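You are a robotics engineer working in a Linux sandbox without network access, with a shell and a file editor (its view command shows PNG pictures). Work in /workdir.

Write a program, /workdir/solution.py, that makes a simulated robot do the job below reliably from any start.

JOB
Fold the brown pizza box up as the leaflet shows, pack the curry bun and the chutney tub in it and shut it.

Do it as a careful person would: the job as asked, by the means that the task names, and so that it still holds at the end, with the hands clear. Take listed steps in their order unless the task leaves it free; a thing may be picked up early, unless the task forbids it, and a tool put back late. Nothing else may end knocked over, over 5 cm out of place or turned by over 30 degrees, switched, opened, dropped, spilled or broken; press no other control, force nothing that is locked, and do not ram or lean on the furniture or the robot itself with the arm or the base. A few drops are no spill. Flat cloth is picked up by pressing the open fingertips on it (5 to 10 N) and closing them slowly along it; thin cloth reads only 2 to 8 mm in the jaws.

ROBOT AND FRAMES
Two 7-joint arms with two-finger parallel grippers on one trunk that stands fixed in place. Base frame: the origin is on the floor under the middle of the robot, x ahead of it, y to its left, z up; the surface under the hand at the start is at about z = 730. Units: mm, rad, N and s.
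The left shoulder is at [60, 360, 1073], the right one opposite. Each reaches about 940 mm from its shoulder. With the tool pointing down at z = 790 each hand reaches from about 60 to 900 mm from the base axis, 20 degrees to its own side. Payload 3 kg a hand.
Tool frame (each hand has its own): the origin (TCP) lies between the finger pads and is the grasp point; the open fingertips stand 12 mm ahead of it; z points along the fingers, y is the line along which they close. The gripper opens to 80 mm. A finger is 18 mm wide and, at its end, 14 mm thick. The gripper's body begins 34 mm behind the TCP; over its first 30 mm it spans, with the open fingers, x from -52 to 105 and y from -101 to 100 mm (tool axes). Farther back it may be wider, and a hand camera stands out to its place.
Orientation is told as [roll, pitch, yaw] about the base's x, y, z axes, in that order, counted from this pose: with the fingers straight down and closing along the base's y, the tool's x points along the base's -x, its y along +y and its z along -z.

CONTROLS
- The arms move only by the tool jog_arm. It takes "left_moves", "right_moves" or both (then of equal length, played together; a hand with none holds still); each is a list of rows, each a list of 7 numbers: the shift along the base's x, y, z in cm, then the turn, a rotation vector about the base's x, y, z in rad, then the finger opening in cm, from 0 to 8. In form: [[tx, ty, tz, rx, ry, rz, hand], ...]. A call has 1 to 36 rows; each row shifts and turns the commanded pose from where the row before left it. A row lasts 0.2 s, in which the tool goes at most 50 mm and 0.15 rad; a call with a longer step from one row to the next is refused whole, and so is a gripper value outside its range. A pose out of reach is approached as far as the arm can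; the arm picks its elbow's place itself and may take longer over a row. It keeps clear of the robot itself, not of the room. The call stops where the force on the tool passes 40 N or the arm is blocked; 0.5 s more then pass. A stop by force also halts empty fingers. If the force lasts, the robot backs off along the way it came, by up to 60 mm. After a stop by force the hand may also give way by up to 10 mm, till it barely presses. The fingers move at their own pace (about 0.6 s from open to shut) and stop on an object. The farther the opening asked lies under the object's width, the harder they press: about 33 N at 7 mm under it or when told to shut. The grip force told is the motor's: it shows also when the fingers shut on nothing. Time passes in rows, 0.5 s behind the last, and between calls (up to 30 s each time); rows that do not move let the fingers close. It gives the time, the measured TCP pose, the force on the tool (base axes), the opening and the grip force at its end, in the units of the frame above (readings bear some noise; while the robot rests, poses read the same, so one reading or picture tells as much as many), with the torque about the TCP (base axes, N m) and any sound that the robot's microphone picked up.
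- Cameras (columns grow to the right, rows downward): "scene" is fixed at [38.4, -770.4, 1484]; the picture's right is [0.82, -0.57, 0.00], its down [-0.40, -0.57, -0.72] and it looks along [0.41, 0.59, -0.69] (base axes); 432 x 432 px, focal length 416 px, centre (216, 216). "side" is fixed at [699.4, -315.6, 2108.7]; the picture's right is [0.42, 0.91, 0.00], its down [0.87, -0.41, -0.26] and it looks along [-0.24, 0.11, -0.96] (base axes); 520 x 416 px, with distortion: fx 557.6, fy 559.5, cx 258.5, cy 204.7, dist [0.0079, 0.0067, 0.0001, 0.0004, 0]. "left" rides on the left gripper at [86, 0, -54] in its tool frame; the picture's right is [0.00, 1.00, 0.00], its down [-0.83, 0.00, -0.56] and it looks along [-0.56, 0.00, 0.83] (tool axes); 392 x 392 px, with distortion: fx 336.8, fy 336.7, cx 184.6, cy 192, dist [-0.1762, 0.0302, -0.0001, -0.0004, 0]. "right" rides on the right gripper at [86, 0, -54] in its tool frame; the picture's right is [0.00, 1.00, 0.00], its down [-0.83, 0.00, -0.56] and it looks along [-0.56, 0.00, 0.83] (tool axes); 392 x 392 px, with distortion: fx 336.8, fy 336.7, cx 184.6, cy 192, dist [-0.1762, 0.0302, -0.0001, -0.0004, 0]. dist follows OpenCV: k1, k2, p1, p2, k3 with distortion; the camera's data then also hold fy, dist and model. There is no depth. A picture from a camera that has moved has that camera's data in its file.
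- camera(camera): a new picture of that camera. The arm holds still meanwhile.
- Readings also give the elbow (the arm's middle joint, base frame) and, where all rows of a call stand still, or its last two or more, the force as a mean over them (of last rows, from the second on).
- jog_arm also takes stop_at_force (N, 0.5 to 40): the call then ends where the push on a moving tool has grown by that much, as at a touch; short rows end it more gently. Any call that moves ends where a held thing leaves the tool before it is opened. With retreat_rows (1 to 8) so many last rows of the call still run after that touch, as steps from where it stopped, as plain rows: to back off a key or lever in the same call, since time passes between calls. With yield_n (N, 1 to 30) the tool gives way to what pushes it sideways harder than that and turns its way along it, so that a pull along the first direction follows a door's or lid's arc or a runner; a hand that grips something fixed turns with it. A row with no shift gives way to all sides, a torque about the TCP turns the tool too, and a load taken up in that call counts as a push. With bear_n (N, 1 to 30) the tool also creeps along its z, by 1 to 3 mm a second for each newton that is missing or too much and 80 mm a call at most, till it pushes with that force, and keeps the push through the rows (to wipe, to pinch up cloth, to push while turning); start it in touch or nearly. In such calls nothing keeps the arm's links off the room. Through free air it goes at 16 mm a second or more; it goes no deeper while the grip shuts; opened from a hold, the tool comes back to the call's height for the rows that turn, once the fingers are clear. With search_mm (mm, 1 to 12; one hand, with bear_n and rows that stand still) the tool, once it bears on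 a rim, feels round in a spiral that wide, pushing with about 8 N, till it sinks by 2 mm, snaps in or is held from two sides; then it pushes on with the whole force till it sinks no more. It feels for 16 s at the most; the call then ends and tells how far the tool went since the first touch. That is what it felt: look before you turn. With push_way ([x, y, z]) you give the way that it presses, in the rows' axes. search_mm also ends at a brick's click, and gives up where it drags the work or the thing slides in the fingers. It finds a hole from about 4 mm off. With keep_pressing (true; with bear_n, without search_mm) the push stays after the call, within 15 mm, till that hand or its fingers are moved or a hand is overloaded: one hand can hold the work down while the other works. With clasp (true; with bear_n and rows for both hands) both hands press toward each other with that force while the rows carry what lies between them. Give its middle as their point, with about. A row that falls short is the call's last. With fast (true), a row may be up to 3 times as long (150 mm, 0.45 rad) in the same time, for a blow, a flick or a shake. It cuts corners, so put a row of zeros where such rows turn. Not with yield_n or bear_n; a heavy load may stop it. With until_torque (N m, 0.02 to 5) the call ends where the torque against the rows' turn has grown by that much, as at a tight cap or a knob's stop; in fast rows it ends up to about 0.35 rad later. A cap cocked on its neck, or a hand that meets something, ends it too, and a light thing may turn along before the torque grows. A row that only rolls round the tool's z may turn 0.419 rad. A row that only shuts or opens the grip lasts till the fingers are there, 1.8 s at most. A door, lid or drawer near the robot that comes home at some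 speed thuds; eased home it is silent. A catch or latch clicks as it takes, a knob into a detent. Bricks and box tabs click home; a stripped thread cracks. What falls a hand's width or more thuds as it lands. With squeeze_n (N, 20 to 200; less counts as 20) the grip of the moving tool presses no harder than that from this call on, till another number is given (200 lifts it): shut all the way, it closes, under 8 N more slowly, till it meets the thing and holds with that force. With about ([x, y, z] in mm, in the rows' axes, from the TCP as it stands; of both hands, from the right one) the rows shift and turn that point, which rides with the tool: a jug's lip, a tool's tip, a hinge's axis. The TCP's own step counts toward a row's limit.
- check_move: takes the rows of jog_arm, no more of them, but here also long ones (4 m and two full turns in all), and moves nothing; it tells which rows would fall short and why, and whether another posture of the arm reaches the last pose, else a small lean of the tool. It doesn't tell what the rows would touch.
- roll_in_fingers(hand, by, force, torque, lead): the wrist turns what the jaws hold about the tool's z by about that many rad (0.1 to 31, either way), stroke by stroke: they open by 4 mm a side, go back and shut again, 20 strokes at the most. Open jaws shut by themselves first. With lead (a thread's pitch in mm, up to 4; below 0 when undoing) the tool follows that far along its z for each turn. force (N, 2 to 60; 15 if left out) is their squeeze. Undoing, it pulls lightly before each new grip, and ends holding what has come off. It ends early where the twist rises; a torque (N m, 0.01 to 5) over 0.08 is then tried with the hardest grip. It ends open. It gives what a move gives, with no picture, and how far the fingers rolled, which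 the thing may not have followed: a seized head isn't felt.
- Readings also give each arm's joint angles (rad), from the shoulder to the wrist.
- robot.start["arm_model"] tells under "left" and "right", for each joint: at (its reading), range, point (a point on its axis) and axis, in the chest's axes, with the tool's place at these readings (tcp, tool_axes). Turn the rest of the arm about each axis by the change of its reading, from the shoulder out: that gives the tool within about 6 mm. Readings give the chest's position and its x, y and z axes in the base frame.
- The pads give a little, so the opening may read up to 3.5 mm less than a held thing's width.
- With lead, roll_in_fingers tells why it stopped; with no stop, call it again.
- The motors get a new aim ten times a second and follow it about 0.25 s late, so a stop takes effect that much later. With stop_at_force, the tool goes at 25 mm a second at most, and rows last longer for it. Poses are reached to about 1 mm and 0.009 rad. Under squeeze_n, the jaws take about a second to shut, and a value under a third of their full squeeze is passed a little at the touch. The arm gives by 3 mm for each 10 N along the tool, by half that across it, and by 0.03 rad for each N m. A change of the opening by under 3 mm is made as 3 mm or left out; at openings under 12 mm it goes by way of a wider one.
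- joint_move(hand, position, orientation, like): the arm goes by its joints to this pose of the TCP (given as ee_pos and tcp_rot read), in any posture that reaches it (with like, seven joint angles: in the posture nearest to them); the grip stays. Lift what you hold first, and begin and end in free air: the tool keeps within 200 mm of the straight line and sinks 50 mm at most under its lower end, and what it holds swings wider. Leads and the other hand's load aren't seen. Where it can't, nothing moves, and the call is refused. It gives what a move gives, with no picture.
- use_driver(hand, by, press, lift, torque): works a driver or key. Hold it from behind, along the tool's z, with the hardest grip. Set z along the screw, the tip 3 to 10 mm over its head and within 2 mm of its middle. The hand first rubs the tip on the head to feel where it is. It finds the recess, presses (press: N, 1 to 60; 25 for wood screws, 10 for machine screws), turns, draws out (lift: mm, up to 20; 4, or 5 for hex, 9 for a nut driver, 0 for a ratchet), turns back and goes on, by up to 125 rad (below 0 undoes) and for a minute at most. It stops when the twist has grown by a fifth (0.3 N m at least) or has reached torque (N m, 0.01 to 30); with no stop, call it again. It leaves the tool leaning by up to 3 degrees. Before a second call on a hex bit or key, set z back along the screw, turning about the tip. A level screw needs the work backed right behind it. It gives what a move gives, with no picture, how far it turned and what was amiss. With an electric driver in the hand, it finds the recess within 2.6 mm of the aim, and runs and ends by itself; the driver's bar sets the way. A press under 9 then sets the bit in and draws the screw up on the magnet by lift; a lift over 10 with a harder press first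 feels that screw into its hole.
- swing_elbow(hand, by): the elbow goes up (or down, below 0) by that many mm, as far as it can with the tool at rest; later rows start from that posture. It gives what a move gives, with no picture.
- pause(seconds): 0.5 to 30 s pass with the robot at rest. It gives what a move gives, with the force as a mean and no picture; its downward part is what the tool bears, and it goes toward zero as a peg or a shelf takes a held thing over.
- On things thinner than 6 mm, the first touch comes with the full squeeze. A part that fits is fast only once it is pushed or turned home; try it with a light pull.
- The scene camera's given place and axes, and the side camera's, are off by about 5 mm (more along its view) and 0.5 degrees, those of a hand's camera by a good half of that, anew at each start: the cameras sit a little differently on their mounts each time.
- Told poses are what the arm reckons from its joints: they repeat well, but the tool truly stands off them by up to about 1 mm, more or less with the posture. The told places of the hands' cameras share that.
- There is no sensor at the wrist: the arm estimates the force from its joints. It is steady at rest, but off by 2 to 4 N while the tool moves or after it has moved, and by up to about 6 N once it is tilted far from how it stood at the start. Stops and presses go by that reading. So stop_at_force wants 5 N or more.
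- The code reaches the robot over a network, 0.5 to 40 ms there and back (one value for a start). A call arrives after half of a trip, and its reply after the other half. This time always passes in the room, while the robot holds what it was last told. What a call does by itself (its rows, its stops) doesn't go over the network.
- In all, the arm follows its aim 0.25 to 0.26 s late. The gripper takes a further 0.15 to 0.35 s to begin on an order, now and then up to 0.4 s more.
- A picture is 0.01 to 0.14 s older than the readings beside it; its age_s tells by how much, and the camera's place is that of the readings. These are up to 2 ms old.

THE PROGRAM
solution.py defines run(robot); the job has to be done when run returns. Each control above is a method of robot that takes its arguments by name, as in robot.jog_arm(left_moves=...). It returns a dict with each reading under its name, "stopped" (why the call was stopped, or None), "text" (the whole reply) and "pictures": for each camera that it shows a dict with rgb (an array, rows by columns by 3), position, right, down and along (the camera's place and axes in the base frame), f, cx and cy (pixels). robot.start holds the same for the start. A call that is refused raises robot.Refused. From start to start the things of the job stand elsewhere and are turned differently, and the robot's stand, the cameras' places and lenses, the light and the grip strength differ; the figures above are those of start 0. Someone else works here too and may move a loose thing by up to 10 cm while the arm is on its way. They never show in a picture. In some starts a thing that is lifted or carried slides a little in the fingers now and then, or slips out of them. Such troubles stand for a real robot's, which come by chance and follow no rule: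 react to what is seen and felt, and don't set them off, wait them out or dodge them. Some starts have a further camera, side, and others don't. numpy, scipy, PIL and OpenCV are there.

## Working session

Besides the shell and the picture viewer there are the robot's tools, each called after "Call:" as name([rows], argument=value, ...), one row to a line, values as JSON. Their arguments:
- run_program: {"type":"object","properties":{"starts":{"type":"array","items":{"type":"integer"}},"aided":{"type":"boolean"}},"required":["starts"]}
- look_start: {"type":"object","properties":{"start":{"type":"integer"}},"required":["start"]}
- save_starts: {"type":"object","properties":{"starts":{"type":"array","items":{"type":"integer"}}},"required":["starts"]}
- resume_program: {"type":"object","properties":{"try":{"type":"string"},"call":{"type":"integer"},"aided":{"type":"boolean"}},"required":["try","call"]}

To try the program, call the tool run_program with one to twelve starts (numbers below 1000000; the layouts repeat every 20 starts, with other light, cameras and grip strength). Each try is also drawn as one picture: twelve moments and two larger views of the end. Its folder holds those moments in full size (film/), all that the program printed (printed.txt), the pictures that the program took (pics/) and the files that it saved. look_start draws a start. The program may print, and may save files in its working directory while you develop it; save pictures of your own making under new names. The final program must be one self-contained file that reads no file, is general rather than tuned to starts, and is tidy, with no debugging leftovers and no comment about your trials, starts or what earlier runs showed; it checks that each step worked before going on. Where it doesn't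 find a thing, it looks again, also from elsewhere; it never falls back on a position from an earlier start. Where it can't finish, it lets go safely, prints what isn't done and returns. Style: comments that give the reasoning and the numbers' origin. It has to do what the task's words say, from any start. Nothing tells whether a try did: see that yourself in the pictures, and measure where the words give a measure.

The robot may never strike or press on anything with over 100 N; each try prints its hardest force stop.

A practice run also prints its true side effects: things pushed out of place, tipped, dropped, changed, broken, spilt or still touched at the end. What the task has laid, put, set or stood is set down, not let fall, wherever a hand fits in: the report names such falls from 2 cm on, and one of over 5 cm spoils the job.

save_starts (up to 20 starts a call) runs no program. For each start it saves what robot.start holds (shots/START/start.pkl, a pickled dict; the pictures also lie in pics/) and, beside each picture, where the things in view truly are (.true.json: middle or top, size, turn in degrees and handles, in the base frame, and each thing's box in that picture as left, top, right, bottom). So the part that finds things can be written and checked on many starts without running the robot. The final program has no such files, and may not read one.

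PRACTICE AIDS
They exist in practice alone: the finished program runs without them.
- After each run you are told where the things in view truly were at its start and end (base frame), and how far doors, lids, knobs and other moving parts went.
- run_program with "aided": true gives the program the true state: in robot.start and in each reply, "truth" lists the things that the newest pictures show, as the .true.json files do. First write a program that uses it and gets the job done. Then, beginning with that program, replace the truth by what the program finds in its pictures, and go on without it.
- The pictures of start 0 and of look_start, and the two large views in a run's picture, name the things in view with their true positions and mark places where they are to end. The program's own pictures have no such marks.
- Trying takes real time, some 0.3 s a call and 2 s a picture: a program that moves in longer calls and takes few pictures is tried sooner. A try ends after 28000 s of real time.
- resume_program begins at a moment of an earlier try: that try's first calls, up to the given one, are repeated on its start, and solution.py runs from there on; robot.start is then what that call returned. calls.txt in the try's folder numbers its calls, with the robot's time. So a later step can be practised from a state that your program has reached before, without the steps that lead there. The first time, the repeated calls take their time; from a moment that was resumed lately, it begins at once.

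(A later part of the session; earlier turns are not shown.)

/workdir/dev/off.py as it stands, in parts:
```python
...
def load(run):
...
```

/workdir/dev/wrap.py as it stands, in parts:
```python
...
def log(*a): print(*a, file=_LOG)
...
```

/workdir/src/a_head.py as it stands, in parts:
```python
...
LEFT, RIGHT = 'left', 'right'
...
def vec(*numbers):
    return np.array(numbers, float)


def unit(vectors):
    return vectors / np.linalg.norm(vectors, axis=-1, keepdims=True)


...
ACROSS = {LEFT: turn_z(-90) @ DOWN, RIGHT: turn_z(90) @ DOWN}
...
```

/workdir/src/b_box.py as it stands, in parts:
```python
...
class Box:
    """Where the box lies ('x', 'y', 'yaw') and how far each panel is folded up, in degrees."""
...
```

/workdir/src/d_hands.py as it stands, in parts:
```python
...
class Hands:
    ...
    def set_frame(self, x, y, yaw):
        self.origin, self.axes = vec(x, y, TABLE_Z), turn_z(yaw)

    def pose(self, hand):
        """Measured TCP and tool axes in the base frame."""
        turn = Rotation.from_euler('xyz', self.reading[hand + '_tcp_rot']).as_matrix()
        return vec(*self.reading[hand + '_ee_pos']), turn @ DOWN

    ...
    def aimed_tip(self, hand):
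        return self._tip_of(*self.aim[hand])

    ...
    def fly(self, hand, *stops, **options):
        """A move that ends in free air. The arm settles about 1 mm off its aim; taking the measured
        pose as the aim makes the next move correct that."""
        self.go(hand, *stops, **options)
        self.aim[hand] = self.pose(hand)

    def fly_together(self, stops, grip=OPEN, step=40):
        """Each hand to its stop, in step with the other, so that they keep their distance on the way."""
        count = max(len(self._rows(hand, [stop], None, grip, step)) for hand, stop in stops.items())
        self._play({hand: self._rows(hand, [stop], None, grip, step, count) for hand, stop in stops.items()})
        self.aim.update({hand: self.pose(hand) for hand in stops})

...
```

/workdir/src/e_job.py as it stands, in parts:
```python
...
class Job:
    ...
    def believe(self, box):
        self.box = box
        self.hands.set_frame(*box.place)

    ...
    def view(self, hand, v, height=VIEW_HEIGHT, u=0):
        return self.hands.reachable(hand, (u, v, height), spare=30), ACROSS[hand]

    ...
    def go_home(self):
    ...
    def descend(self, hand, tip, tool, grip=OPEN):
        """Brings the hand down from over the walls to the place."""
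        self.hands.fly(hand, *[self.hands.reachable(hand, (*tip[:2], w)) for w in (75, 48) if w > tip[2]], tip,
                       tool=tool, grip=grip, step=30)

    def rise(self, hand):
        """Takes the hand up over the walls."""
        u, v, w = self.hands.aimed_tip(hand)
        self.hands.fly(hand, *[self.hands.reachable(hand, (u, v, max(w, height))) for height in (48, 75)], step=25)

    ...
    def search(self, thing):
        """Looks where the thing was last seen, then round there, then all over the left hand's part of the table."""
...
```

```bash
cd /workdir; ls runs/086_start3 runs/086_start3/film; cat runs/086_start3/calls.txt | head -20 | cut -c1-150; python3 -c "
import pickle
s=pickle.load(open('shots/3/start.pkl','rb')) if __import__('os').path.exists('shots/3/start.pkl') else None
import json; print(json.dumps(s['arm_model'])[:2500])"
```

```text
runs/086_start3:
calls.txt
film
film.png
fits.pkl
log.txt
pics
printed.txt
shots.pkl
solution.py
state_near_wing.pkl
state_setup.pkl

runs/086_start3/film:
00_0s.png
01_0s.png
02_6s.png
03_6s.png
04_14s.png
05_14s.png
06_20s.png
07_20s.png
08_25s.png
09_25s.png
10_28s.png
11_28s.png
1 1.1 s jog_arm
2 3.6 s jog_arm
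3 6.3 s joint_move
4 8.9 s joint_move
5 9.9 s jog_arm
6 9.9 s camera
7 11.1 s jog_arm
8 14.2 s jog_arm
9 15.9 s jog_arm
10 17.1 s jog_arm
11 19.7 s jog_arm
12 21.1 s jog_arm
13 21.9 s jog_arm
14 22.6 s jog_arm
15 23.3 s jog_arm
16 24.0 s jog_arm
17 24.8 s jog_arm
18 25.5 s jog_arm
19 28.4 s jog_arm
{"left": {"at": [0.09529, -0.49096, 0.10751, 2.61922, 0.05969, 1.01089, 0.159], "range": [[-2.86234, 2.86234], [-1.72788, 1.72788], [-2.86234, 2.86234], [0.10472, 3.03687], [-2.86234, 2.86234], [-0.57596, 3.12414], [-3.64774, 2.07694]], "point": [[60.0, 360.0, 0.0], [60.0, 360.0, 0.0], [-88.3, 374.2, 278.7], [-17.1, 358.5, 317.4], [346.7, 295.4, 183.5], [346.7, 295.4, 183.5], [433.7, 281.5, 76.5]], "axis": [[0.0, 0.0, -1.0], [0.0951, 0.9955, 0.0], [0.4693, -0.0448, -0.8819], [0.1887, 0.9807, 0.0506], [-0.8371, 0.1337, 0.5304], [0.1578, 0.9875, 0.0], [-0.0007, 0.0001, 1.0]], "slides": [false, false, false, false, false, false, false], "tcp": [433.7, 281.5, -23.5], "tool_axes": [[-1.0, -0.0006, -0.0007], [-0.0006, 1.0, -0.0001], [0.0007, -0.0001, -1.0]]}, "right": {"at": [0.16354, 0.11781, 0.07854, 1.9895, -0.00977, 1.03306, 0.24627], "range": [[-2.86234, 2.86234], [-1.72788, 1.72788], [-2.86234, 2.86234], [0.10472, 3.03687], [-2.86234, 2.86234], [-0.57596, 3.12414], [-3.64774, 2.07694]], "point": [[60.0, -360.0, 0.0], [60.0, -360.0, 0.0], [96.6, -354.0, 313.8], [176.2, -334.3, 304.1], [537.4, -244.1, 179.0], [537.4, -244.1, 179.0], [622.9, -222.5, 72.1]], "axis": [[0.0, 0.0, 1.0], [-0.1628, 0.9867, 0.0], [0.1159, 0.0191, 0.9931], [-0.2392, 0.9709, 0.0092], [0.8337, 0.2102, -0.5107], [-0.2441, 0.9698, 0.0008], [0.0015, 0.0012, -1.0]], "slides": [false, false, false, false, false, false, false], "tcp": [623.0, -222.4, -27.9], "tool_axes": [[-1.0, -0.0002, -0.0015], [-0.0002, 1.0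, 0.0012], [0.0015, 0.0012, -1.0]]}}
```

View /workdir/runs/086_start3/film.png

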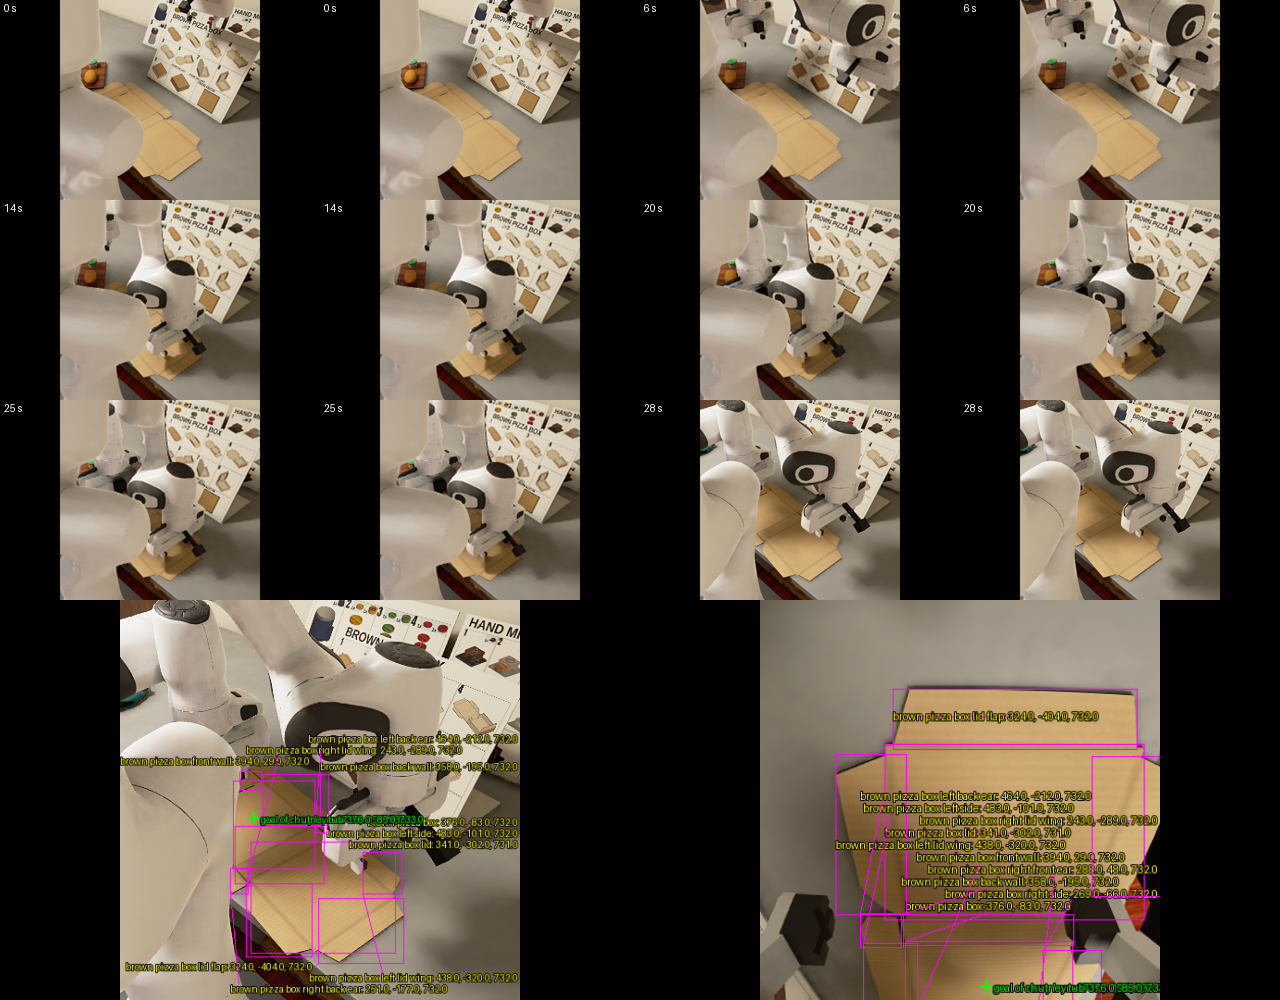

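```bash
cd /workdir; cat > tmp/study4.py <<'EOF'

import re
def _probe(self):
    H = self.hands
    def st(tag):
        log('@@ %-10s' % tag, np.round(H.pose(RIGHT)[0] - [0, 0, 742]), 'elbow', np.array(H.reading['right_elbow']).round(), np.round(np.array(H.reading['right_joint angles']) * 57.3))
    def gap(hv):
        res = []
        for u in (-80, -15, 80):
            for w in (14, 75):
                d1 = (vec(u, hv + 260, w) - H.aimed_tip(LEFT)) / 10
                t = self.robot._r.check_move(left_moves=[[*map(float, d1), 0, 0, 0, 8]] + [[0, -2.0, 0, 0, 0, 0, 8]] * 9)['text']
                m = re.search(r'row (\d+): ([^;]*); short by ([\d.]+)', t)
                res.append('%3.0f%s' % (260 - 20 * (int(m[1]) - 1) + float(m[3]), '' if 'other arm' in m[2] else '*') if m else ' ok')
        log('@@    gaps', ' '.join(res))
    nat, out = np.array([0.3, -0.2, -0.4, 2.3, -0.2, 0.9, -1.4]), np.array([1.68, -0.96, -1.52, 2.63, -1.2, 1.07, -0.47])
    for part in (0.55, 0.9):
      for x, y in ((376, -83), (408, -60), (450, -75)):
        H.POSTURE = {LEFT: H.POSTURE[LEFT], RIGHT: (nat + part * (out - nat)).tolist()}
        log('@@ part', part, x, y)
        self.believe(Box({'x': x, 'y': y})); self.go_home(); st('home')
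        H.fly_together({LEFT: self.view(LEFT, 170), RIGHT: self.view(RIGHT, -300)}); st('rest')
        H.fly(RIGHT, self.view(RIGHT, -272, 90)); st('view')
        self.descend(RIGHT, (-9, -272, 12), ACROSS[RIGHT]); st('hold'); gap(-272)
        self.rise(RIGHT); st('rise')
        self.descend(RIGHT, (0, -358, 12), ACROSS[RIGHT]); st('flap')
        self.rise(RIGHT); H.fly(RIGHT, self.view(RIGHT, -380)); st('flapview')
        H.fly(RIGHT, self.view(RIGHT, -53, 90)); self.descend(RIGHT, (0, -53, 12), ACROSS[RIGHT]); st('sidehold'); gap(-53)
        self.rise(RIGHT)
Job.steps = lambda self: [('probe', lambda: _probe(self))]
EOF
./mk tries=1 extra=tmp/study4.py
```

```text
(no output)
```

Call:
run_program(starts=[12])

```text
start 12: the program ran to its end; ended at 140 s after 156 calls; force stops 0; side effects: none; picture: runs/087_start12/film.png
truly, at the start (base frame, mm): brown pizza box middle [425.0, -134.0, 731.0], turned 177.0 degrees; curry bun middle [390.0, 137.0, 757.0], turned 112.0 degrees; brown pizza box inside top [425.0, -135.0, 733.0], turned 177.0 degrees; chutney tub middle [492.0, 179.0, 756.0], turned 112.0 degrees; pizza box leaflet middle [728.0, -242.0, 863.0], turned -90.0 degrees; brown pizza box left lid wing middle [513.0, -362.0, 731.0], turned to 0.0 degrees (shut 90.0, open 0.0); brown pizza box left back ear middle [528.0, -251.0, 731.0], turned to 0.0 degrees (shut 90.0, open 0.0); brown pizza box lid middle [415.0, -355.0, 731.0], turned to 0.0 degrees (shut 90.0, open 0.0); brown pizza box back wall middle [420.0, -247.0, 731.0], turned to -0.0 degrees (shut 90.0, open 0.0); brown pizza box left side middle [533.0, -139.0, 731.0], turned to 0.0 degrees (shut 90.0, open 0.0); brown pizza box lid flap middle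 [410.0, -458.0, 731.0], turned to 0.0 degrees (shut 90.0, open 0.0); serving board middle [427.0, 152.0, 736.0], turned 112.0 degrees; brown pizza box right lid wing middle [316.0, -353.0, 731.0], turned to 0.0 degrees (shut 90.0, open 0.0); brown pizza box right back ear middle [312.0, -241.0, 731.0], turned to 0.0 degrees (shut 90.0, open 0.0); brown pizza box left front ear middle [539.0, -24.0, 731.0], turned to -0.0 degrees (shut 90.0, open 0.0); brown pizza box inner wall middle [433.0, 29.0, 731.0], turned to 0.0 degrees (shut 90.0, open 0.0)
truly, at the end (base frame, mm): brown pizza box middle [425.0, -134.0, 731.0], turned 177.0 degrees; curry bun middle [390.0, 137.0, 757.0], turned 112.0 degrees; brown pizza box inside top [425.0, -135.0, 733.0], turned 177.0 degrees; chutney tub middle [492.0, 179.0, 756.0], turned 112.0 degrees; brown pizza box left side middle [533.0, -139.0, 731.0], turned to 0.0 degrees (shut 90.0, open 0.0); brown pizza box front wall middle [431.0, -21.0, 731.0], turned to -0.0 degrees (shut 90.0, open 0.0); brown pizza box back wall middle [420.0, -247.0, 731.0], turned to -0.0 degrees (shut 90.0, open 0.0); brown pizza box right side middle [317.0, -129.0, 731.0], turned to 0.0 degrees (shut 90.0, open 0.0); brown pizza box wall top middle [432.0, 4.0, 731.0], turned to 0.0 degrees (shut 90.0, open 0.0); brown pizza box left front ear middle [539.0, -24.0, 731.0], turned to -0.0 degrees (shut 90.0, open 0.0); brown pizza box left back ear middle [528.0, -251.0, 731.0], turned to 0.0 degrees (shut 90.0, open 0.0); brown pizza box inner wall middle [433.0, 29.0, 731.0], turned to 0.0 degrees (shut 90.0, open 0.0); serving board middle [427.0, 152.0, 736.0], turned 112.0 degrees; brown pizza box right front ear middle [323.0, -13.0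, 731.0], turned to -0.0 degrees (shut 90.0, open 0.0); brown pizza box right back ear middle [312.0, -241.0, 731.0], turned to 0.0 degrees (shut 90.0, open 0.0); brown pizza box lid middle [415.0, -355.0, 731.0], turned to 0.0 degrees (shut 90.0, open 0.0)
truly, parts that move: brown pizza box left lid wing turns from 90 (shut) to 0 (open) degrees: 0 at the start, 0 to 0 on the way, 0 at the end; brown pizza box left back ear turns from 90 (shut) to 0 (open) degrees: 0 at the start, 0 to 0 on the way, 0 at the end; brown pizza box lid turns from 90 (shut) to 0 (open) degrees: 0 at the start, 0 to 0 on the way, 0 at the end; brown pizza box back wall turns from 90 (shut) to 0 (open) degrees: -0 at the start, -0 to -0 on the way, -0 at the end; brown pizza box left side turns from 90 (shut) to 0 (open) degrees: 0 at the start, 0 to 0 on the way, 0 at the end; brown pizza box lid flap turns from 90 (shut) to 0 (open) degrees: 0 at the start, 0 to 0 on the way, 0 at the end; brown pizza box right lid wing turns from 90 (shut) to 0 (open) degrees: 0 at the start, 0 to 0 on the way, 0 at the end; brown pizza box right back ear turns from 90 (shut) to 0 (open) degrees: 0 at the start, 0 to 0 on the way, 0 at the end
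The box is folded, packed and shut.
```

```bash
cd /workdir; grep -E "^@@|!!|SHORT|STOP" runs/087_start12/log.txt | sed -E 's/array//g; s/\. +/ /g; s/ +/ /g' | cut -c1-150 | head -70
```

```text
@@ part 0.55 376 -83
@@ home [ 480 -400 200.] elbow [ 77 -520 1357.] [ 66 -30 -74 149 -41 48 -66.]
@@ rest [ 409 -386 170.] elbow [ 31 -531 1350.] [ 54 -35 -67 161 -48 45 -60.]
@@ view [ 397 -354 90.] elbow [ 131 -457 1377.] [ 83 -15 -94 164 -47 21 -57.]
@@ hold [ 367 -355 12.] elbow [ 229 -289 1343.] [ 27 20 -9 160 76 3 -147.]
@@ gaps 175 206 218 220 184 185
@@ rise [ 367 -355 74.] elbow [ 139 -368 1390.] [ 61 -1 -62 172 -8 9 -83.]
@@ flap [ 376 -441 12.] elbow [ 245 -311 1338.] [ 24 22 -22 157 74 9 -160.]
@@ flapview [ 393 -470 170.] elbow [ 22 -432 1389.] [ 19 -21 -43 164 -25 35 -90.]
@@ sidehold [ 376 -135 12.] elbow [ 202 -231 1338.] [ 44 21 -4 154 19 5 -69.]
@@ gaps 140 141 93 101 ok ok
@@ part 0.55 408 -60
@@ home [ 480 -400 201.] elbow [ 77 -520 1357.] [ 67 -30 -74 148 -40 48 -66.]
@@ rest [ 410 -360 170.] elbow [ 44 -523 1356.] [ 57 -33 -66 162 -47 44 -57.]
@@ view [ 408 -332 90.] elbow [ 145 -448 1376.] [ 92 -14 -98 162 -44 21 -55.]
@@ hold [ 399 -332 12.] elbow [ 226 -492 1321.] [ 127 -28 -140 154 -80 18 -27.]
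@@ gaps ok ok 91 91 ok ok
@@ rise [ 398 -332 74.] elbow [ 159 -441 1373.] [ 104 -13 -111 163 -47 17 -52.]
@@ flap [ 409 -417 12.] elbow [ 197 -522 1321.] [ 116 -28 -142 153 -76 17 -44.]
@@ flapview [ 408 -440 170.] elbow [ 20 -504 1364.] [ 44 -30 -65 160 -42 42 -73.]
@@ sidehold [ 408 -112 12.] elbow [ 165 -170 1317.] [ 71 28 -26 144 50 15 -91.]
@@ gaps 180 181 155 158 ok ok
@@ part 0.55 450 -75
@@ home [ 480 -400 200.] elbow [ 76 -521 1357.] [ 66 -30 -74 149 -41 48 -66.]
@@ rest [ 450 -376 170.] elbow [ 80 -511 1362.] [ 66 -28 -74 155 -43 43 -62.]
@@ view [ 450 -346 91.] elbow [ 166 -470 1362.] [ 103 -19 -111 155 -45 26 -56.]
@@ hold [ 441 -346 11.] elbow [ 235 -500 1311.] [ 128 -31 -140 149 -72 20 -36.]
@@ gaps ok ok 93 91 ok ok
@@ rise [ 441 -347 76.] elbow [ 176 -466 1359.] [ 110 -19 -118 156 -49 22 -53.]
@@ flap [ 451 -433 11.] elbow [ 206 -532 1309.] [ 117 -32 -141 147 -69 21 -51.]
@@ flapview [ 451 -454 171.] elbow [ 65 -492 1372.] [ 55 -24 -74 153 -37 40 -77.]
@@ sidehold [ 449 -128 12.] elbow [ 175 -159 1303.] [ 71 32 -31 139 53 20 -97.]
@@ gaps 187 189 169 170 110 ok
@@ part 0.9 376 -83
@@ home [ 480 -400 200.] elbow [ 75 -616 1276.] [ 75 -53 -81 146 -60 65 -53.]
@@ rest [ 409 -386 170.] elbow [ 25 -617 1271.] [ 64 -55 -77 159 -65 62 -49.]
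@@ view [ 397 -354 90.] elbow [ 94 -615 1274.] [ 79 -49 -96 160 -78 50 -38.]
@@ hold [ 367 -355 12.] elbow [ 230 -290 1343.] [ 26 20 -9 160 77 3 -149.]
@@ gaps 170 198 210 214 186 189
@@ rise [ 366 -356 74.] elbow [ 139 -369 1390.] [ 59 -1 -61 172 -8 9 -84.]
@@ flap [ 377 -440 12.] elbow [ 245 -317 1339.] [ 22 21 -20 157 74 8 -160.]
@@ flapview [ 393 -469 170.] elbow [ 20 -435 1388.] [ 20 -22 -44 164 -26 35 -90.]
@@ sidehold [ 376 -135 12.] elbow [ 201 -230 1337.] [ 44 21 -4 154 22 5 -71.]
@@ gaps 144 145 91 105 ok ok
@@ part 0.9 408 -60
@@ home [ 480 -399 200.] elbow [ 75 -615 1276.] [ 75 -52 -80 146 -60 65 -53.]
@@ rest [ 409 -361 170.] elbow [ 43 -615 1276.] [ 68 -53 -77 159 -64 61 -45.]
@@ view [ 409 -331 90.] elbow [ 123 -605 1280.] [ 85 -47 -97 158 -77 49 -35.]
@@ hold [ 398 -332 12.] elbow [ 174 -618 1238.] [ 99 -52 -117 154 -94 45 -25.]
@@ gaps ok ok 93 91 ok ok
@@ rise [ 399 -332 76.] elbow [ 127 -604 1279.] [ 87 -47 -101 159 -80 46 -33.]
@@ flap [ 407 -418 12.] elbow [ 118 -634 1241.] [ 87 -51 -118 152 -92 44 -40.]
@@ flapview [ 408 -440 170.] elbow [ -4 -596 1290.] [ 56 -50 -77 158 -62 58 -59.]
@@ sidehold [ 408 -113 12.] elbow [ 316 -441 1258.] [ 148 -46 -125 141 -78 37 -2.]
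@@ gaps ok ok 91 91 ok ok
@@ part 0.9 450 -75
@@ home [ 480 -400 200.] elbow [ 76 -616 1275.] [ 75 -53 -80 146 -60 65 -53.]
@@ rest [ 449 -375 170.] elbow [ 73 -615 1277.] [ 74 -52 -82 152 -64 60 -48.]
@@ view [ 451 -347 89.] elbow [ 142 -610 1266.] [ 90 -50 -101 151 -75 51 -38.]
@@ hold [ 441 -346 12.] elbow [ 186 -618 1229.] [ 101 -54 -117 148 -90 46 -30.]
@@ gaps ok ok 93 93 ok ok
@@ rise [ 441 -347 74.] elbow [ 146 -607 1268.] [ 91 -48 -104 152 -78 48 -37.]
@@ flap [ 450 -432 11.] elbow [ 138 -637 1228.] [ 91 -54 -118 145 -88 45 -44.]
@@ flapview [ 450 -454 170.] elbow [ 35 -607 1286.] [ 65 -50 -83 150 -62 59 -61.]
@@ sidehold [ 450 -129 11.] elbow [ 321 -469 1237.] [ 143 -51 -123 136 -79 42 -8.]
@@ gaps ok ok 90 90 ok ok
```

```bash
cd /workdir; grep -H "blocked" runs/0[5-8]*/log.txt | sed -E 's/\/log.txt//; s/stopped in//; s/the commanded.*//' | cut -c1-210 | head -20; grep -H -i "wall" runs/0[5-8]*/printed.txt | grep -v "front wall\|inner wall\|back wall\|walls" | head -5 | cut -c1-200
```

```text
runs/068_start13:[190] fly_both L(-134.4 -152.8 57.7) F(0 1 -2) R(40.2 -264.2 58.5) F(-1 1 -1) STOP  row 4 (left hand): the arm was blocked (arm near the other arm); 
runs/078_start10:[141] hold R(-0.1 -61.4 6.8) F(0 -2 -2) STOP  row 5 (left hand): the arm was blocked (arm near the other arm); 
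runs/078_start10:!! fold the front ears in Failed(' row 5 (left hand): the arm was blocked (arm near the other arm); 
runs/078_start11:[411] set_beside R(-0.5 -309.0 2.4) F(-1 2 0) STOP  row 2 (left hand): the arm was blocked (hand on the other arm); 
runs/078_start11:!! fold the flap Failed(' row 2 (left hand): the arm was blocked (hand on the other arm); 
runs/078_start11:[484] bend R(0.0 -355.3 1.5) F(-0 -0 0) STOP  row 4 (left hand): the arm was blocked (hand on something outside); 
runs/078_start11:!! fold the flap Failed(' row 4 (left hand): the arm was blocked (hand on something outside); 
runs/078_start18:[7] take_posture R(438.4 -520.4 288.0) F(0 -1 0) STOP stopped (right hand): the arm was blocked; 
runs/078_start18:!! find the blank Failed('stopped (right hand): the arm was blocked; 
runs/078_start18:[12] fly_both L(430.2 61.9 320.5) F(0 0 -0) R(437.8 -518.7 288.1) F(0 -0 -1) STOP  row 2 (right hand): the arm was blocked (forearm on something outside); 
runs/078_start18:!! find the blank Failed(' row 2 (right hand): the arm was blocked (forearm on something outside); 
runs/078_start18:[13] let_go L(430.1 61.6 320.5) F(1 0 -0) STOP  row 1 (right hand): the arm was blocked; 
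runs/078_start18:[16] fly_both L(429.7 63.2 320.2) F(0 0 -0) R(437.5 -516.7 287.9) F(1 2 -0) STOP  row 2 (right hand): the arm was blocked; 
runs/078_start18:!! find the blank Failed(' row 2 (right hand): the arm was blocked; 
runs/078_start18:[27] take_posture R(446.7 -455.1 257.1) F(1 2 2) STOP stopped (right hand): the arm was blocked; 
runs/078_start18:!! find the blank Failed('stopped (right hand): the arm was blocked; 
runs/083_start4:[212] let_go R(15.9 -301.7 51.7) F(0 -0 -1) STOP  row 4 (right hand): the arm was blocked (arm near the robot's body); 
runs/086_start3:[11] descend L(-59.7 -76.3 97.9) F(-3 2 -0) STOP  row 11 (right hand): the arm was blocked (forearm on the other arm); 
```

```bash
cd /workdir; python3 - <<'EOF'
import glob, json, pickle, numpy as np
for s in range(20):
    T = {}
    for f in glob.glob(f'shots/{s}/pics/*.true.json') + glob.glob(f'shots/{s}/*.true.json'):
        d = json.load(open(f))
        for t in (d if isinstance(d, list) else d.get('things', d.get('truth', []))): T[t['name']] = t
    if s == 0: print({k: T['serving board'][k] for k in T['serving board']}, T['pizza box leaflet'])
    b, B, L = T.get('brown pizza box'), T.get('serving board'), T.get('pizza box leaflet')
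    if not (b and B): print(s, 'missing', list(T)[:3]); continue
    a = np.radians(B['yaw']); sz = B['size']; R = np.array([[np.cos(a), -np.sin(a)], [np.sin(a), np.cos(a)]])
    c = np.array(B['centre'][:2]) + np.array([[1,1],[1,-1],[-1,1],[-1,-1]]) * np.array(sz[:2]) / 2 @ R.T
    oth = [(k[:10], [round(x) for x in t['centre'][:2]]) for k, t in T.items() if not k.startswith(('brown', 'serving', 'curry', 'chutney', 'pizza box')) and t.get('centre') and t['centre'][0] < 720 and -750 < t['centre'][1] < 450]
    print(s, 'box', [round(x) for x in b['centre'][:2]], round(b['yaw'] % 360 - 180), 'board miny', c[c[:,1].argmin()].round(), 'x', c[:,0].min().round(), c[:,0].max().round(), 'leaf', L and [round(x) for x in L['centre'][:2]], L and round(L['yaw']), oth)
s = pickle.load(open('runs/078_start18/shots.pkl', 'rb'))
print([(d['n'], d['reading']['right_elbow'], d['reading']['right_ee_pos']) for d in s[3:8]])
EOF
./sm 078_start10 | cut -c1-330; ./sm 080_start10 | cut -c1-330
```

```text
{'name': 'serving board', 'centre': [483.0, 142.0, 736.0], 'size': [120.0, 220.0, 12.0], 'yaw': 24.0, 'tilt': 0, 'foot_top_z': [730.0, 742.0], 'box': [-33, -33, 149, 49]} {'name': 'pizza box leaflet', 'centre': [713.0, -348.0, 863.0], 'size': [420.0, 193.0, 265.0], 'yaw': -89.0, 'tilt': 0, 'foot_top_z': [730.0, 995.0]}
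0 box [393, -231] 3 board miny [473.  17.] x 383.0 583.0 leaf [713, -348] -89 []
1 box [466, -11] -33 board miny [477. 188.] x 433.0 681.0 leaf [742, -170] -90 []
2 box [469, -206] 10 board miny [407.  96.] x 347.0 597.0 leaf [776, -152] -94 []
3 box [376, -83] -9 board miny [408.  83.] x 316.0 550.0 leaf [676, -199] -96 []
4 box [441, -192] -3 board miny [605.  13.] x 512.0 744.0 leaf [787, -308] -98 []
5 box [444, -151] -18 board miny [402.   1.] x 305.0 531.0 leaf [707, -298] -89 []
6 box [565, -227] -39 board miny [551.  37.] x 547.0 671.0 leaf None None []
7 box [524, -155] -1 board miny [644. 156.] x 429.0 671.0 leaf [757, -209] -92 []
8 box [419, -156] -8 board miny [389.  35.] x 360.0 602.0 leaf [738, -152] -84 []
9 box [463, -157] -3 board miny [396.  65.] x 363.0 607.0 leaf [732, -244] -98 []
10 box [353, -227] 3 board miny [470. -20.] x 284.0 534.0 leaf [675, -271] -92 []
11 box [431, -168] 12 board miny [377. 102.] x 350.0 592.0 leaf [684, -182] -84 []
12 box [425, -134] -3 board miny [347.  55.] x 303.0 551.0 leaf [728, -242] -90 []
13 box [510, -41] -37 board miny [516. 144.] x 475.0 723.0 leaf [807, -156] -87 []
14 missing ['brown pizza box', 'curry bun', 'brown pizza box inside']
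15 box [417, -200] 6 board miny [275.  64.] x 253.0 491.0 leaf [673, -322] -95 []
16 box [411, -132] -10 board miny [418.  38.] x 354.0 604.0 leaf [719, -248] -93 []
17 box [453, -222] 11 board miny [535.  16.] x 437.0 661.0 leaf [752, -274] -82 []
18 box [423, 32] 2 board miny [422. 203.] x 362.0 612.0 leaf [665, -155] -92 []
19 box [424, -155] 28 board miny [563.  24.] x 356.0 604.0 leaf [762, -167] -89 []
[(6, [62.9, -371.2, 1399.1], [434.6, -369.7, 1061.5]), (22, [156.0, -374.0, 1385.0], [434.9, -89.9, 1060.6]), (23, [156.0, -374.0, 1385.0], [434.9, -89.9, 1060.6]), (25, [84.2, -549.2, 1339.0], [434.7, -369.4, 1060.1]), (26, [84.2, -549.2, 1339.0], [434.7, -369.4, 1060.1])]
--- 078_start10
== find the blank t=0
== fold the near side up t=18
== move the blank to free room t=78
== fold the far side up t=96
== fold the back ears in t=203
== fold the front ears in t=231;[141] hold STOP row 5 (left hand): the arm was blocked (arm near the other arm); the commanded pose ;!! fold the front ears in Failed('row 5 (left hand): the arm was blocked (arm near the other arm); t
== fold the front wall up t=279
== lock the inner wall t=361;[237] press wt=81 iw=98 | heard: click, click
== move the tray within reach t=423
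== set the back ears t=442
== fold the near wing t=486;[280] set_beside SHORT row 1 (row 1: the arm would meet the other arm; ;!! fold the near wing Failed('left : row 1 (row 1: the arm would meet the other arm; ;[305] pinch_up SHORT row 2 (row 2: the arm would meet the other arm; ;!! fold the near wing Failed('left : row 2 (row 2: the arm would meet the 
--- 080_start10
== find the blank t=0
== fold the near side up t=15;[25] pinch_up box<358 -228 3> STOP row 2 (left hand): F 40 N ;[61] fold_over Rs=18 box<392 -231 1> STOP row 13 (left hand): F 40 N ;!! fold the near side up Failed('row 13 (left hand): F 40 N ;[68] go_home SHORT row 1 (row 1: the arm would meet the other arm; ;
```

```bash
cd /workdir; cat > tmp/study4.py <<'EOF'

def _probe(self):
    H = self.hands
    nat, out = np.array([0.3, -0.2, -0.4, 2.3, -0.2, 0.9, -1.4]), np.array([1.68, -0.96, -1.52, 2.63, -1.2, 1.07, -0.47])
    H.POSTURE = {LEFT: H.POSTURE[LEFT], RIGHT: (nat + 0.85 * (out - nat)).tolist()}
    def sw():
        way = unit(H.pose(RIGHT)[0][:2] - H.SHOULDER[RIGHT]); e = np.array(H.reading['right_elbow'][:2]) - H.SHOULDER[RIGHT]
        return way[1] * e[0] - way[0] * e[1]
    for y, w in ((-350, 12), (-350, 45), (-350, 75), (-350, 170), (-290, 12), (-290, 75), (-420, 25)):
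        self.go_home(); H.set_frame(0, 0, 0)
        H.fly(RIGHT, (430, y, w)); res = []
        for x in range(400, 290, -12):
            try: H.fly(RIGHT, (x, y, w))
            except Failed as e: res.append('F ' + str(e)[-70:]); break
            q = np.round(np.array(H.reading['right_joint angles']) * 57.3)
            res.append('%d:%.0f/%.0f' % (x, sw(), q[3]))
            if sw() < 60: break
            last = q
        log('@@', y, w, ' '.join(res), last, q)
        H.fly(RIGHT, (430, y, w))
    self.go_home(); log('@@ home', np.array(H.reading['right_joint angles']).round(2).tolist(), H.reading['right_elbow'], np.array(H.reading['left_joint angles']).round(2).tolist())
Job.steps = lambda self: [('probe', lambda: _probe(self))]
EOF
./mk tries=1 extra=tmp/study4.py
```

```text
(no output)
```

Call:
run_program(starts=[7])

```text
start 7: the program ran to its end; ended at 105 s after 97 calls; force stops 0; side effects: none; picture: runs/088_start7/film.png
truly, at the start (base frame, mm): brown pizza box middle [524.0, -155.0, 731.0], turned 179.0 degrees; curry bun middle [511.0, 248.0, 757.0], turned 77.0 degrees; brown pizza box inside top [524.0, -157.0, 733.0], turned 179.0 degrees; chutney tub middle [618.0, 224.0, 756.0], turned 77.0 degrees; brown pizza box back wall middle [522.0, -268.0, 731.0], turned to -0.0 degrees (shut 90.0, open 0.0); pizza box leaflet middle [757.0, -209.0, 863.0], turned -92.0 degrees; brown pizza box left back ear middle [630.0, -269.0, 731.0], turned to 0.0 degrees (shut 90.0, open 0.0); brown pizza box left side middle [632.0, -157.0, 731.0], turned to 0.0 degrees (shut 90.0, open 0.0); brown pizza box right back ear middle [414.0, -266.0, 731.0], turned to 0.0 degrees (shut 90.0, open 0.0); serving board middle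 [550.0, 239.0, 736.0], turned 77.0 degrees; brown pizza box right side middle [416.0, -153.0, 731.0], turned to 0.0 degrees (shut 90.0, open 0.0); brown pizza box lid middle [521.0, -376.0, 731.0], turned to 0.0 degrees (shut 90.0, open 0.0); brown pizza box front wall middle [526.0, -42.0, 731.0], turned to -0.0 degrees (shut 90.0, open 0.0); brown pizza box left lid wing middle [619.0, -381.0, 731.0], turned to 0.0 degrees (shut 90.0, open 0.0); brown pizza box right lid wing middle [422.0, -378.0, 731.0], turned to 0.0 degrees (shut 90.0, open 0.0); brown pizza box wall top middle [526.0, -17.0, 731.0], turned to 0.0 degrees (shut 90.0, open 0.0)
truly, at the end (base frame, mm): brown pizza box middle [524.0, -155.0, 731.0], turned 179.0 degrees; curry bun middle [511.0, 248.0, 757.0], turned 77.0 degrees; brown pizza box inside top [524.0, -157.0, 733.0], turned 179.0 degrees; chutney tub middle [618.0, 224.0, 756.0], turned 77.0 degrees; brown pizza box lid middle [521.0, -376.0, 731.0], turned to 0.0 degrees (shut 90.0, open 0.0); brown pizza box right lid wing middle [422.0, -378.0, 731.0], turned to 0.0 degrees (shut 90.0, open 0.0); brown pizza box inner wall middle [526.0, 8.0, 731.0], turned to 0.0 degrees (shut 90.0, open 0.0); brown pizza box lid flap middle [519.0, -480.0, 731.0], turned to 0.0 degrees (shut 90.0, open 0.0); brown pizza box wall top middle [526.0, -17.0, 731.0], turned to 0.0 degrees (shut 90.0, open 0.0); brown pizza box right front ear middle [418.0, -38.0, 731.0], turned to -0.0 degrees (shut 90.0, open 0.0); brown pizza box front wall middle [526.0, -42.0, 731.0], turned to -0.0 degrees (shut 90.0, open 0.0); brown pizza box back wall middle [522.0, -268.0, 731.0], turned to -0.0 degrees (shut 90.0, open 0.0); brown pizza box left lid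 wing middle [619.0, -381.0, 731.0], turned to 0.0 degrees (shut 90.0, open 0.0); brown pizza box right back ear middle [414.0, -266.0, 731.0], turned to 0.0 degrees (shut 90.0, open 0.0); serving board middle [550.0, 239.0, 736.0], turned 77.0 degrees; brown pizza box left front ear middle [634.0, -41.0, 731.0], turned to -0.0 degrees (shut 90.0, open 0.0)
truly, parts that move: brown pizza box back wall turns from 90 (shut) to 0 (open) degrees: -0 at the start, -0 to -0 on the way, -0 at the end; brown pizza box left back ear turns from 90 (shut) to 0 (open) degrees: 0 at the start, 0 to 0 on the way, 0 at the end; brown pizza box left side turns from 90 (shut) to 0 (open) degrees: 0 at the start, 0 to 0 on the way, 0 at the end; brown pizza box right back ear turns from 90 (shut) to 0 (open) degrees: 0 at the start, 0 to 0 on the way, 0 at the end; brown pizza box right side turns from 90 (shut) to 0 (open) degrees: 0 at the start, 0 to 0 on the way, 0 at the end; brown pizza box lid turns from 90 (shut) to 0 (open) degrees: 0 at the start, 0 to 0 on the way, 0 at the end; brown pizza box front wall turns from 90 (shut) to 0 (open) degrees: -0 at the start, -0 to -0 on the way, -0 at the end; brown pizza box left lid wing turns from 90 (shut) to 0 (open) degrees: 0 at the start, 0 to 0 on the way, 0 at the end
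The box is folded, packed and shut.
```

```bash
cd /workdir; grep -E "^@@|!!|SHORT|STOP" runs/088_start7/log.txt | sed -E 's/array//g; s/\. +/ /g; s/ +/ /g' | cut -c1-290 | head -70
```

```text
@@ -350 12 400:260/154 388:260/156 376:260/157 364:259/159 352:258/161 340:258/163 328:226/164 316:199/165 304:180/166 292:178/167 [ 105 -28 -132 167 -107 21 -12.] [ 105 -28 -132 167 -107 21 -12.]
@@ -350 45 400:249/157 388:249/158 376:247/160 364:165/163 352:88/166 340:63/169 328:57/171 [ 134 -10 -149 169 -63 6 -43.] [ 139 -8 -155 171 -65 4 -41.]
@@ -350 75 400:243/159 388:243/161 376:59/168 [ 82 -44 -100 161 -80 44 -35.] [ 92 -8 -102 168 -38 13 -62.]
[50] logged R(335.3 -350.2 170.0) F(-0 -0 0) SHORT row 1 (row 1: the arm would meet the robot's body; short by 7.0 mm and 0.0 rad)
@@ -350 170 400:245/161 388:248/163 376:247/165 364:247/167 352:248/169 340:235/172 F w 1: the arm would meet the robot's body; short by 7.0 mm and 0.0 rad) [ 52 -56 -66 172 -61 60 -47.] [ 52 -56 -66 172 -61 60 -47.]
@@ -290 12 400:258/153 388:259/155 376:258/156 364:259/158 352:260/160 340:259/161 328:252/163 316:202/164 304:196/165 292:178/166 [ 120 -28 -131 166 -104 21 0.] [ 120 -28 -131 166 -104 21 0.]
[76] logged R(376.3 -290.0 75.2) F(0 0 -1) SHORT row 1 (row 1: the arm would meet the robot's body; short by 12.0 mm and 0.0 rad)
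@@ -290 75 400:238/158 388:236/160 376:234/162 F 1: the arm would meet the robot's body; short by 12.0 mm and 0.0 rad) [ 92 -42 -100 162 -80 42 -25.] [ 92 -42 -100 162 -80 42 -25.]
@@ -420 25 400:258/154 388:257/156 376:257/158 364:255/160 352:253/161 340:220/163 328:165/164 316:145/165 304:133/166 292:131/168 [ 97 -19 -137 168 -99 13 -32.] [ 97 -19 -137 168 -99 13 -32.]
@@ home [1.3, -0.88, -1.4, 2.55, -1.02, 1.1, -0.95] [74.9, -608.0, 1284.9] [-0.68, 0.28, 1.32, 2.34, -0.4, 0.78, -0.65]
```

```bash
cd /workdir; for s in 18 12; do echo ---- $s; ./lg 086_start$s | sed -n '/== flap/,$p' | sed -E 's/stopped in //; s/\(the readings.*//; s/the force on the tool passed its limit at/F/' | grep -vE "^\[[0-9]+\] (look_from|rise|go_home|take_posture|lift|descend|press|hold)[^S]*$|^!!" | cut -c1-150 | head -32; done;  ./lg 084_start13 | sed -n '/== flap/,$p' | grep -E "drag_up|bend" | cut -c1-150
```

```text
---- 18
== flap t=61 elbows [array([ 195.,  367., 1370.]), array([  77., -521., 1357.])]
[46] drag_up L(0.6 -185.6 2.8) F(-2 10 26) R(-0.1 -357.5 0.3) F(-2 -2 7)
[47] drag_up L(0.6 -185.6 2.8) F(-3 10 27) R(0.7 -352.0 0.5) F(-1 -24 7)
[48] drag_up L(0.6 -185.6 2.8) F(-3 11 26) R(0.7 -352.0 0.5) F(-2 -22 7)
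[49] drag_up L(0.7 -185.3 2.8) F(-3 10 27) R(0.7 -334.5 22.8) F(1 -0 -1)
[50] drag_up L(0.8 -185.4 2.8) F(-3 10 26) R(0.1 -361.0 35.4) F(1 1 0)
[54] drag_up L(1.0 -184.8 2.8) F(-2 9 26) R(-0.4 -357.9 0.3) F(-1 0 6)
[55] drag_up L(1.0 -184.9 2.8) F(-2 10 26) R(0.1 -351.1 0.3) F(-3 -23 10)
[56] drag_up L(1.0 -184.8 2.8) F(-2 9 26) R(0.1 -351.1 0.2) F(-2 -20 9)
[57] drag_up L(1.1 -184.5 2.9) F(-2 9 26) R(-0.0 -334.4 22.3) F(0 -1 -1)
[58] drag_up L(1.1 -184.5 2.9) F(-2 9 26) R(-0.1 -361.8 35.4) F(1 1 -1)
[62] drag_up R(-0.5 -357.6 0.3) F(2 -1 0) STOP row 7 (right hand): F 40 N 
real time 233 s
---- 12
== flap t=65 elbows [array([ 196.,  367., 1370.]), array([  77., -520., 1357.])]
[49] drag_up L(0.9 -186.8 2.1) F(-3 4 25) R(0.4 -357.9 0.0) F(-0 -1 6)
[50] drag_up L(1.0 -186.8 2.1) F(-3 5 25) R(0.1 -351.7 0.0) F(0 -20 7)
[51] drag_up L(1.0 -186.8 2.1) F(-3 5 25) R(0.1 -351.7 0.0) F(1 -20 7)
[52] drag_up L(1.4 -186.0 2.2) F(-4 6 26) R(0.2 -333.4 21.9) F(1 1 0)
[53] drag_up L(1.4 -186.0 2.2) F(-4 6 26) R(-0.2 -361.3 35.3) F(-0 2 -0)
[57] drag_up R(-0.8 -357.6 0.1) F(-6 -1 -0) box<454 -137 732 -1/0> STOP row 7 (right hand): F 40 N 
[58] open_up R(-0.1 -357.8 0.1) F(0 0 -0) STOP row 1 (right hand): F 40 N 
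[59] open_up R(-0.8 -356.7 0.4) F(1 0 -0)
real time 205 s
[105] drag_up L(0.6 -184.9 3.3) F(-10 5 28) R(-0.6 -356.7 -2.3) F(0 -1 0)
[106] drag_up L(1.9 -182.5 3.1) F(-7 9 26) R(-0.2 -349.0 -2.2) F(1 -25 11) box<529 -49 732 -40/0>
[107] drag_up L(1.9 -182.3 3.1) F(-7 9 26) R(-0.2 -349.0 -2.2) F(1 -22 10)
[108] drag_up L(2.1 -181.9 3.1) F(-7 9 26) R(-0.5 -337.4 21.3) F(-2 -13 6) fl=49
[109] drag_up L(2.4 -182.4 3.1) F(-5 9 25) R(0.2 -357.1 34.7) F(1 1 -2) fl=20
[114] bend L(0.5 -184.6 3.1) F(-5 8 25) R(-0.1 -295.5 14.9) F(-3 -3 4) fl=144
[115] bend L(0.5 -184.8 3.1) F(-4 7 25) R(0.3 -348.9 63.4) F(-1 -1 2) fl=75
```

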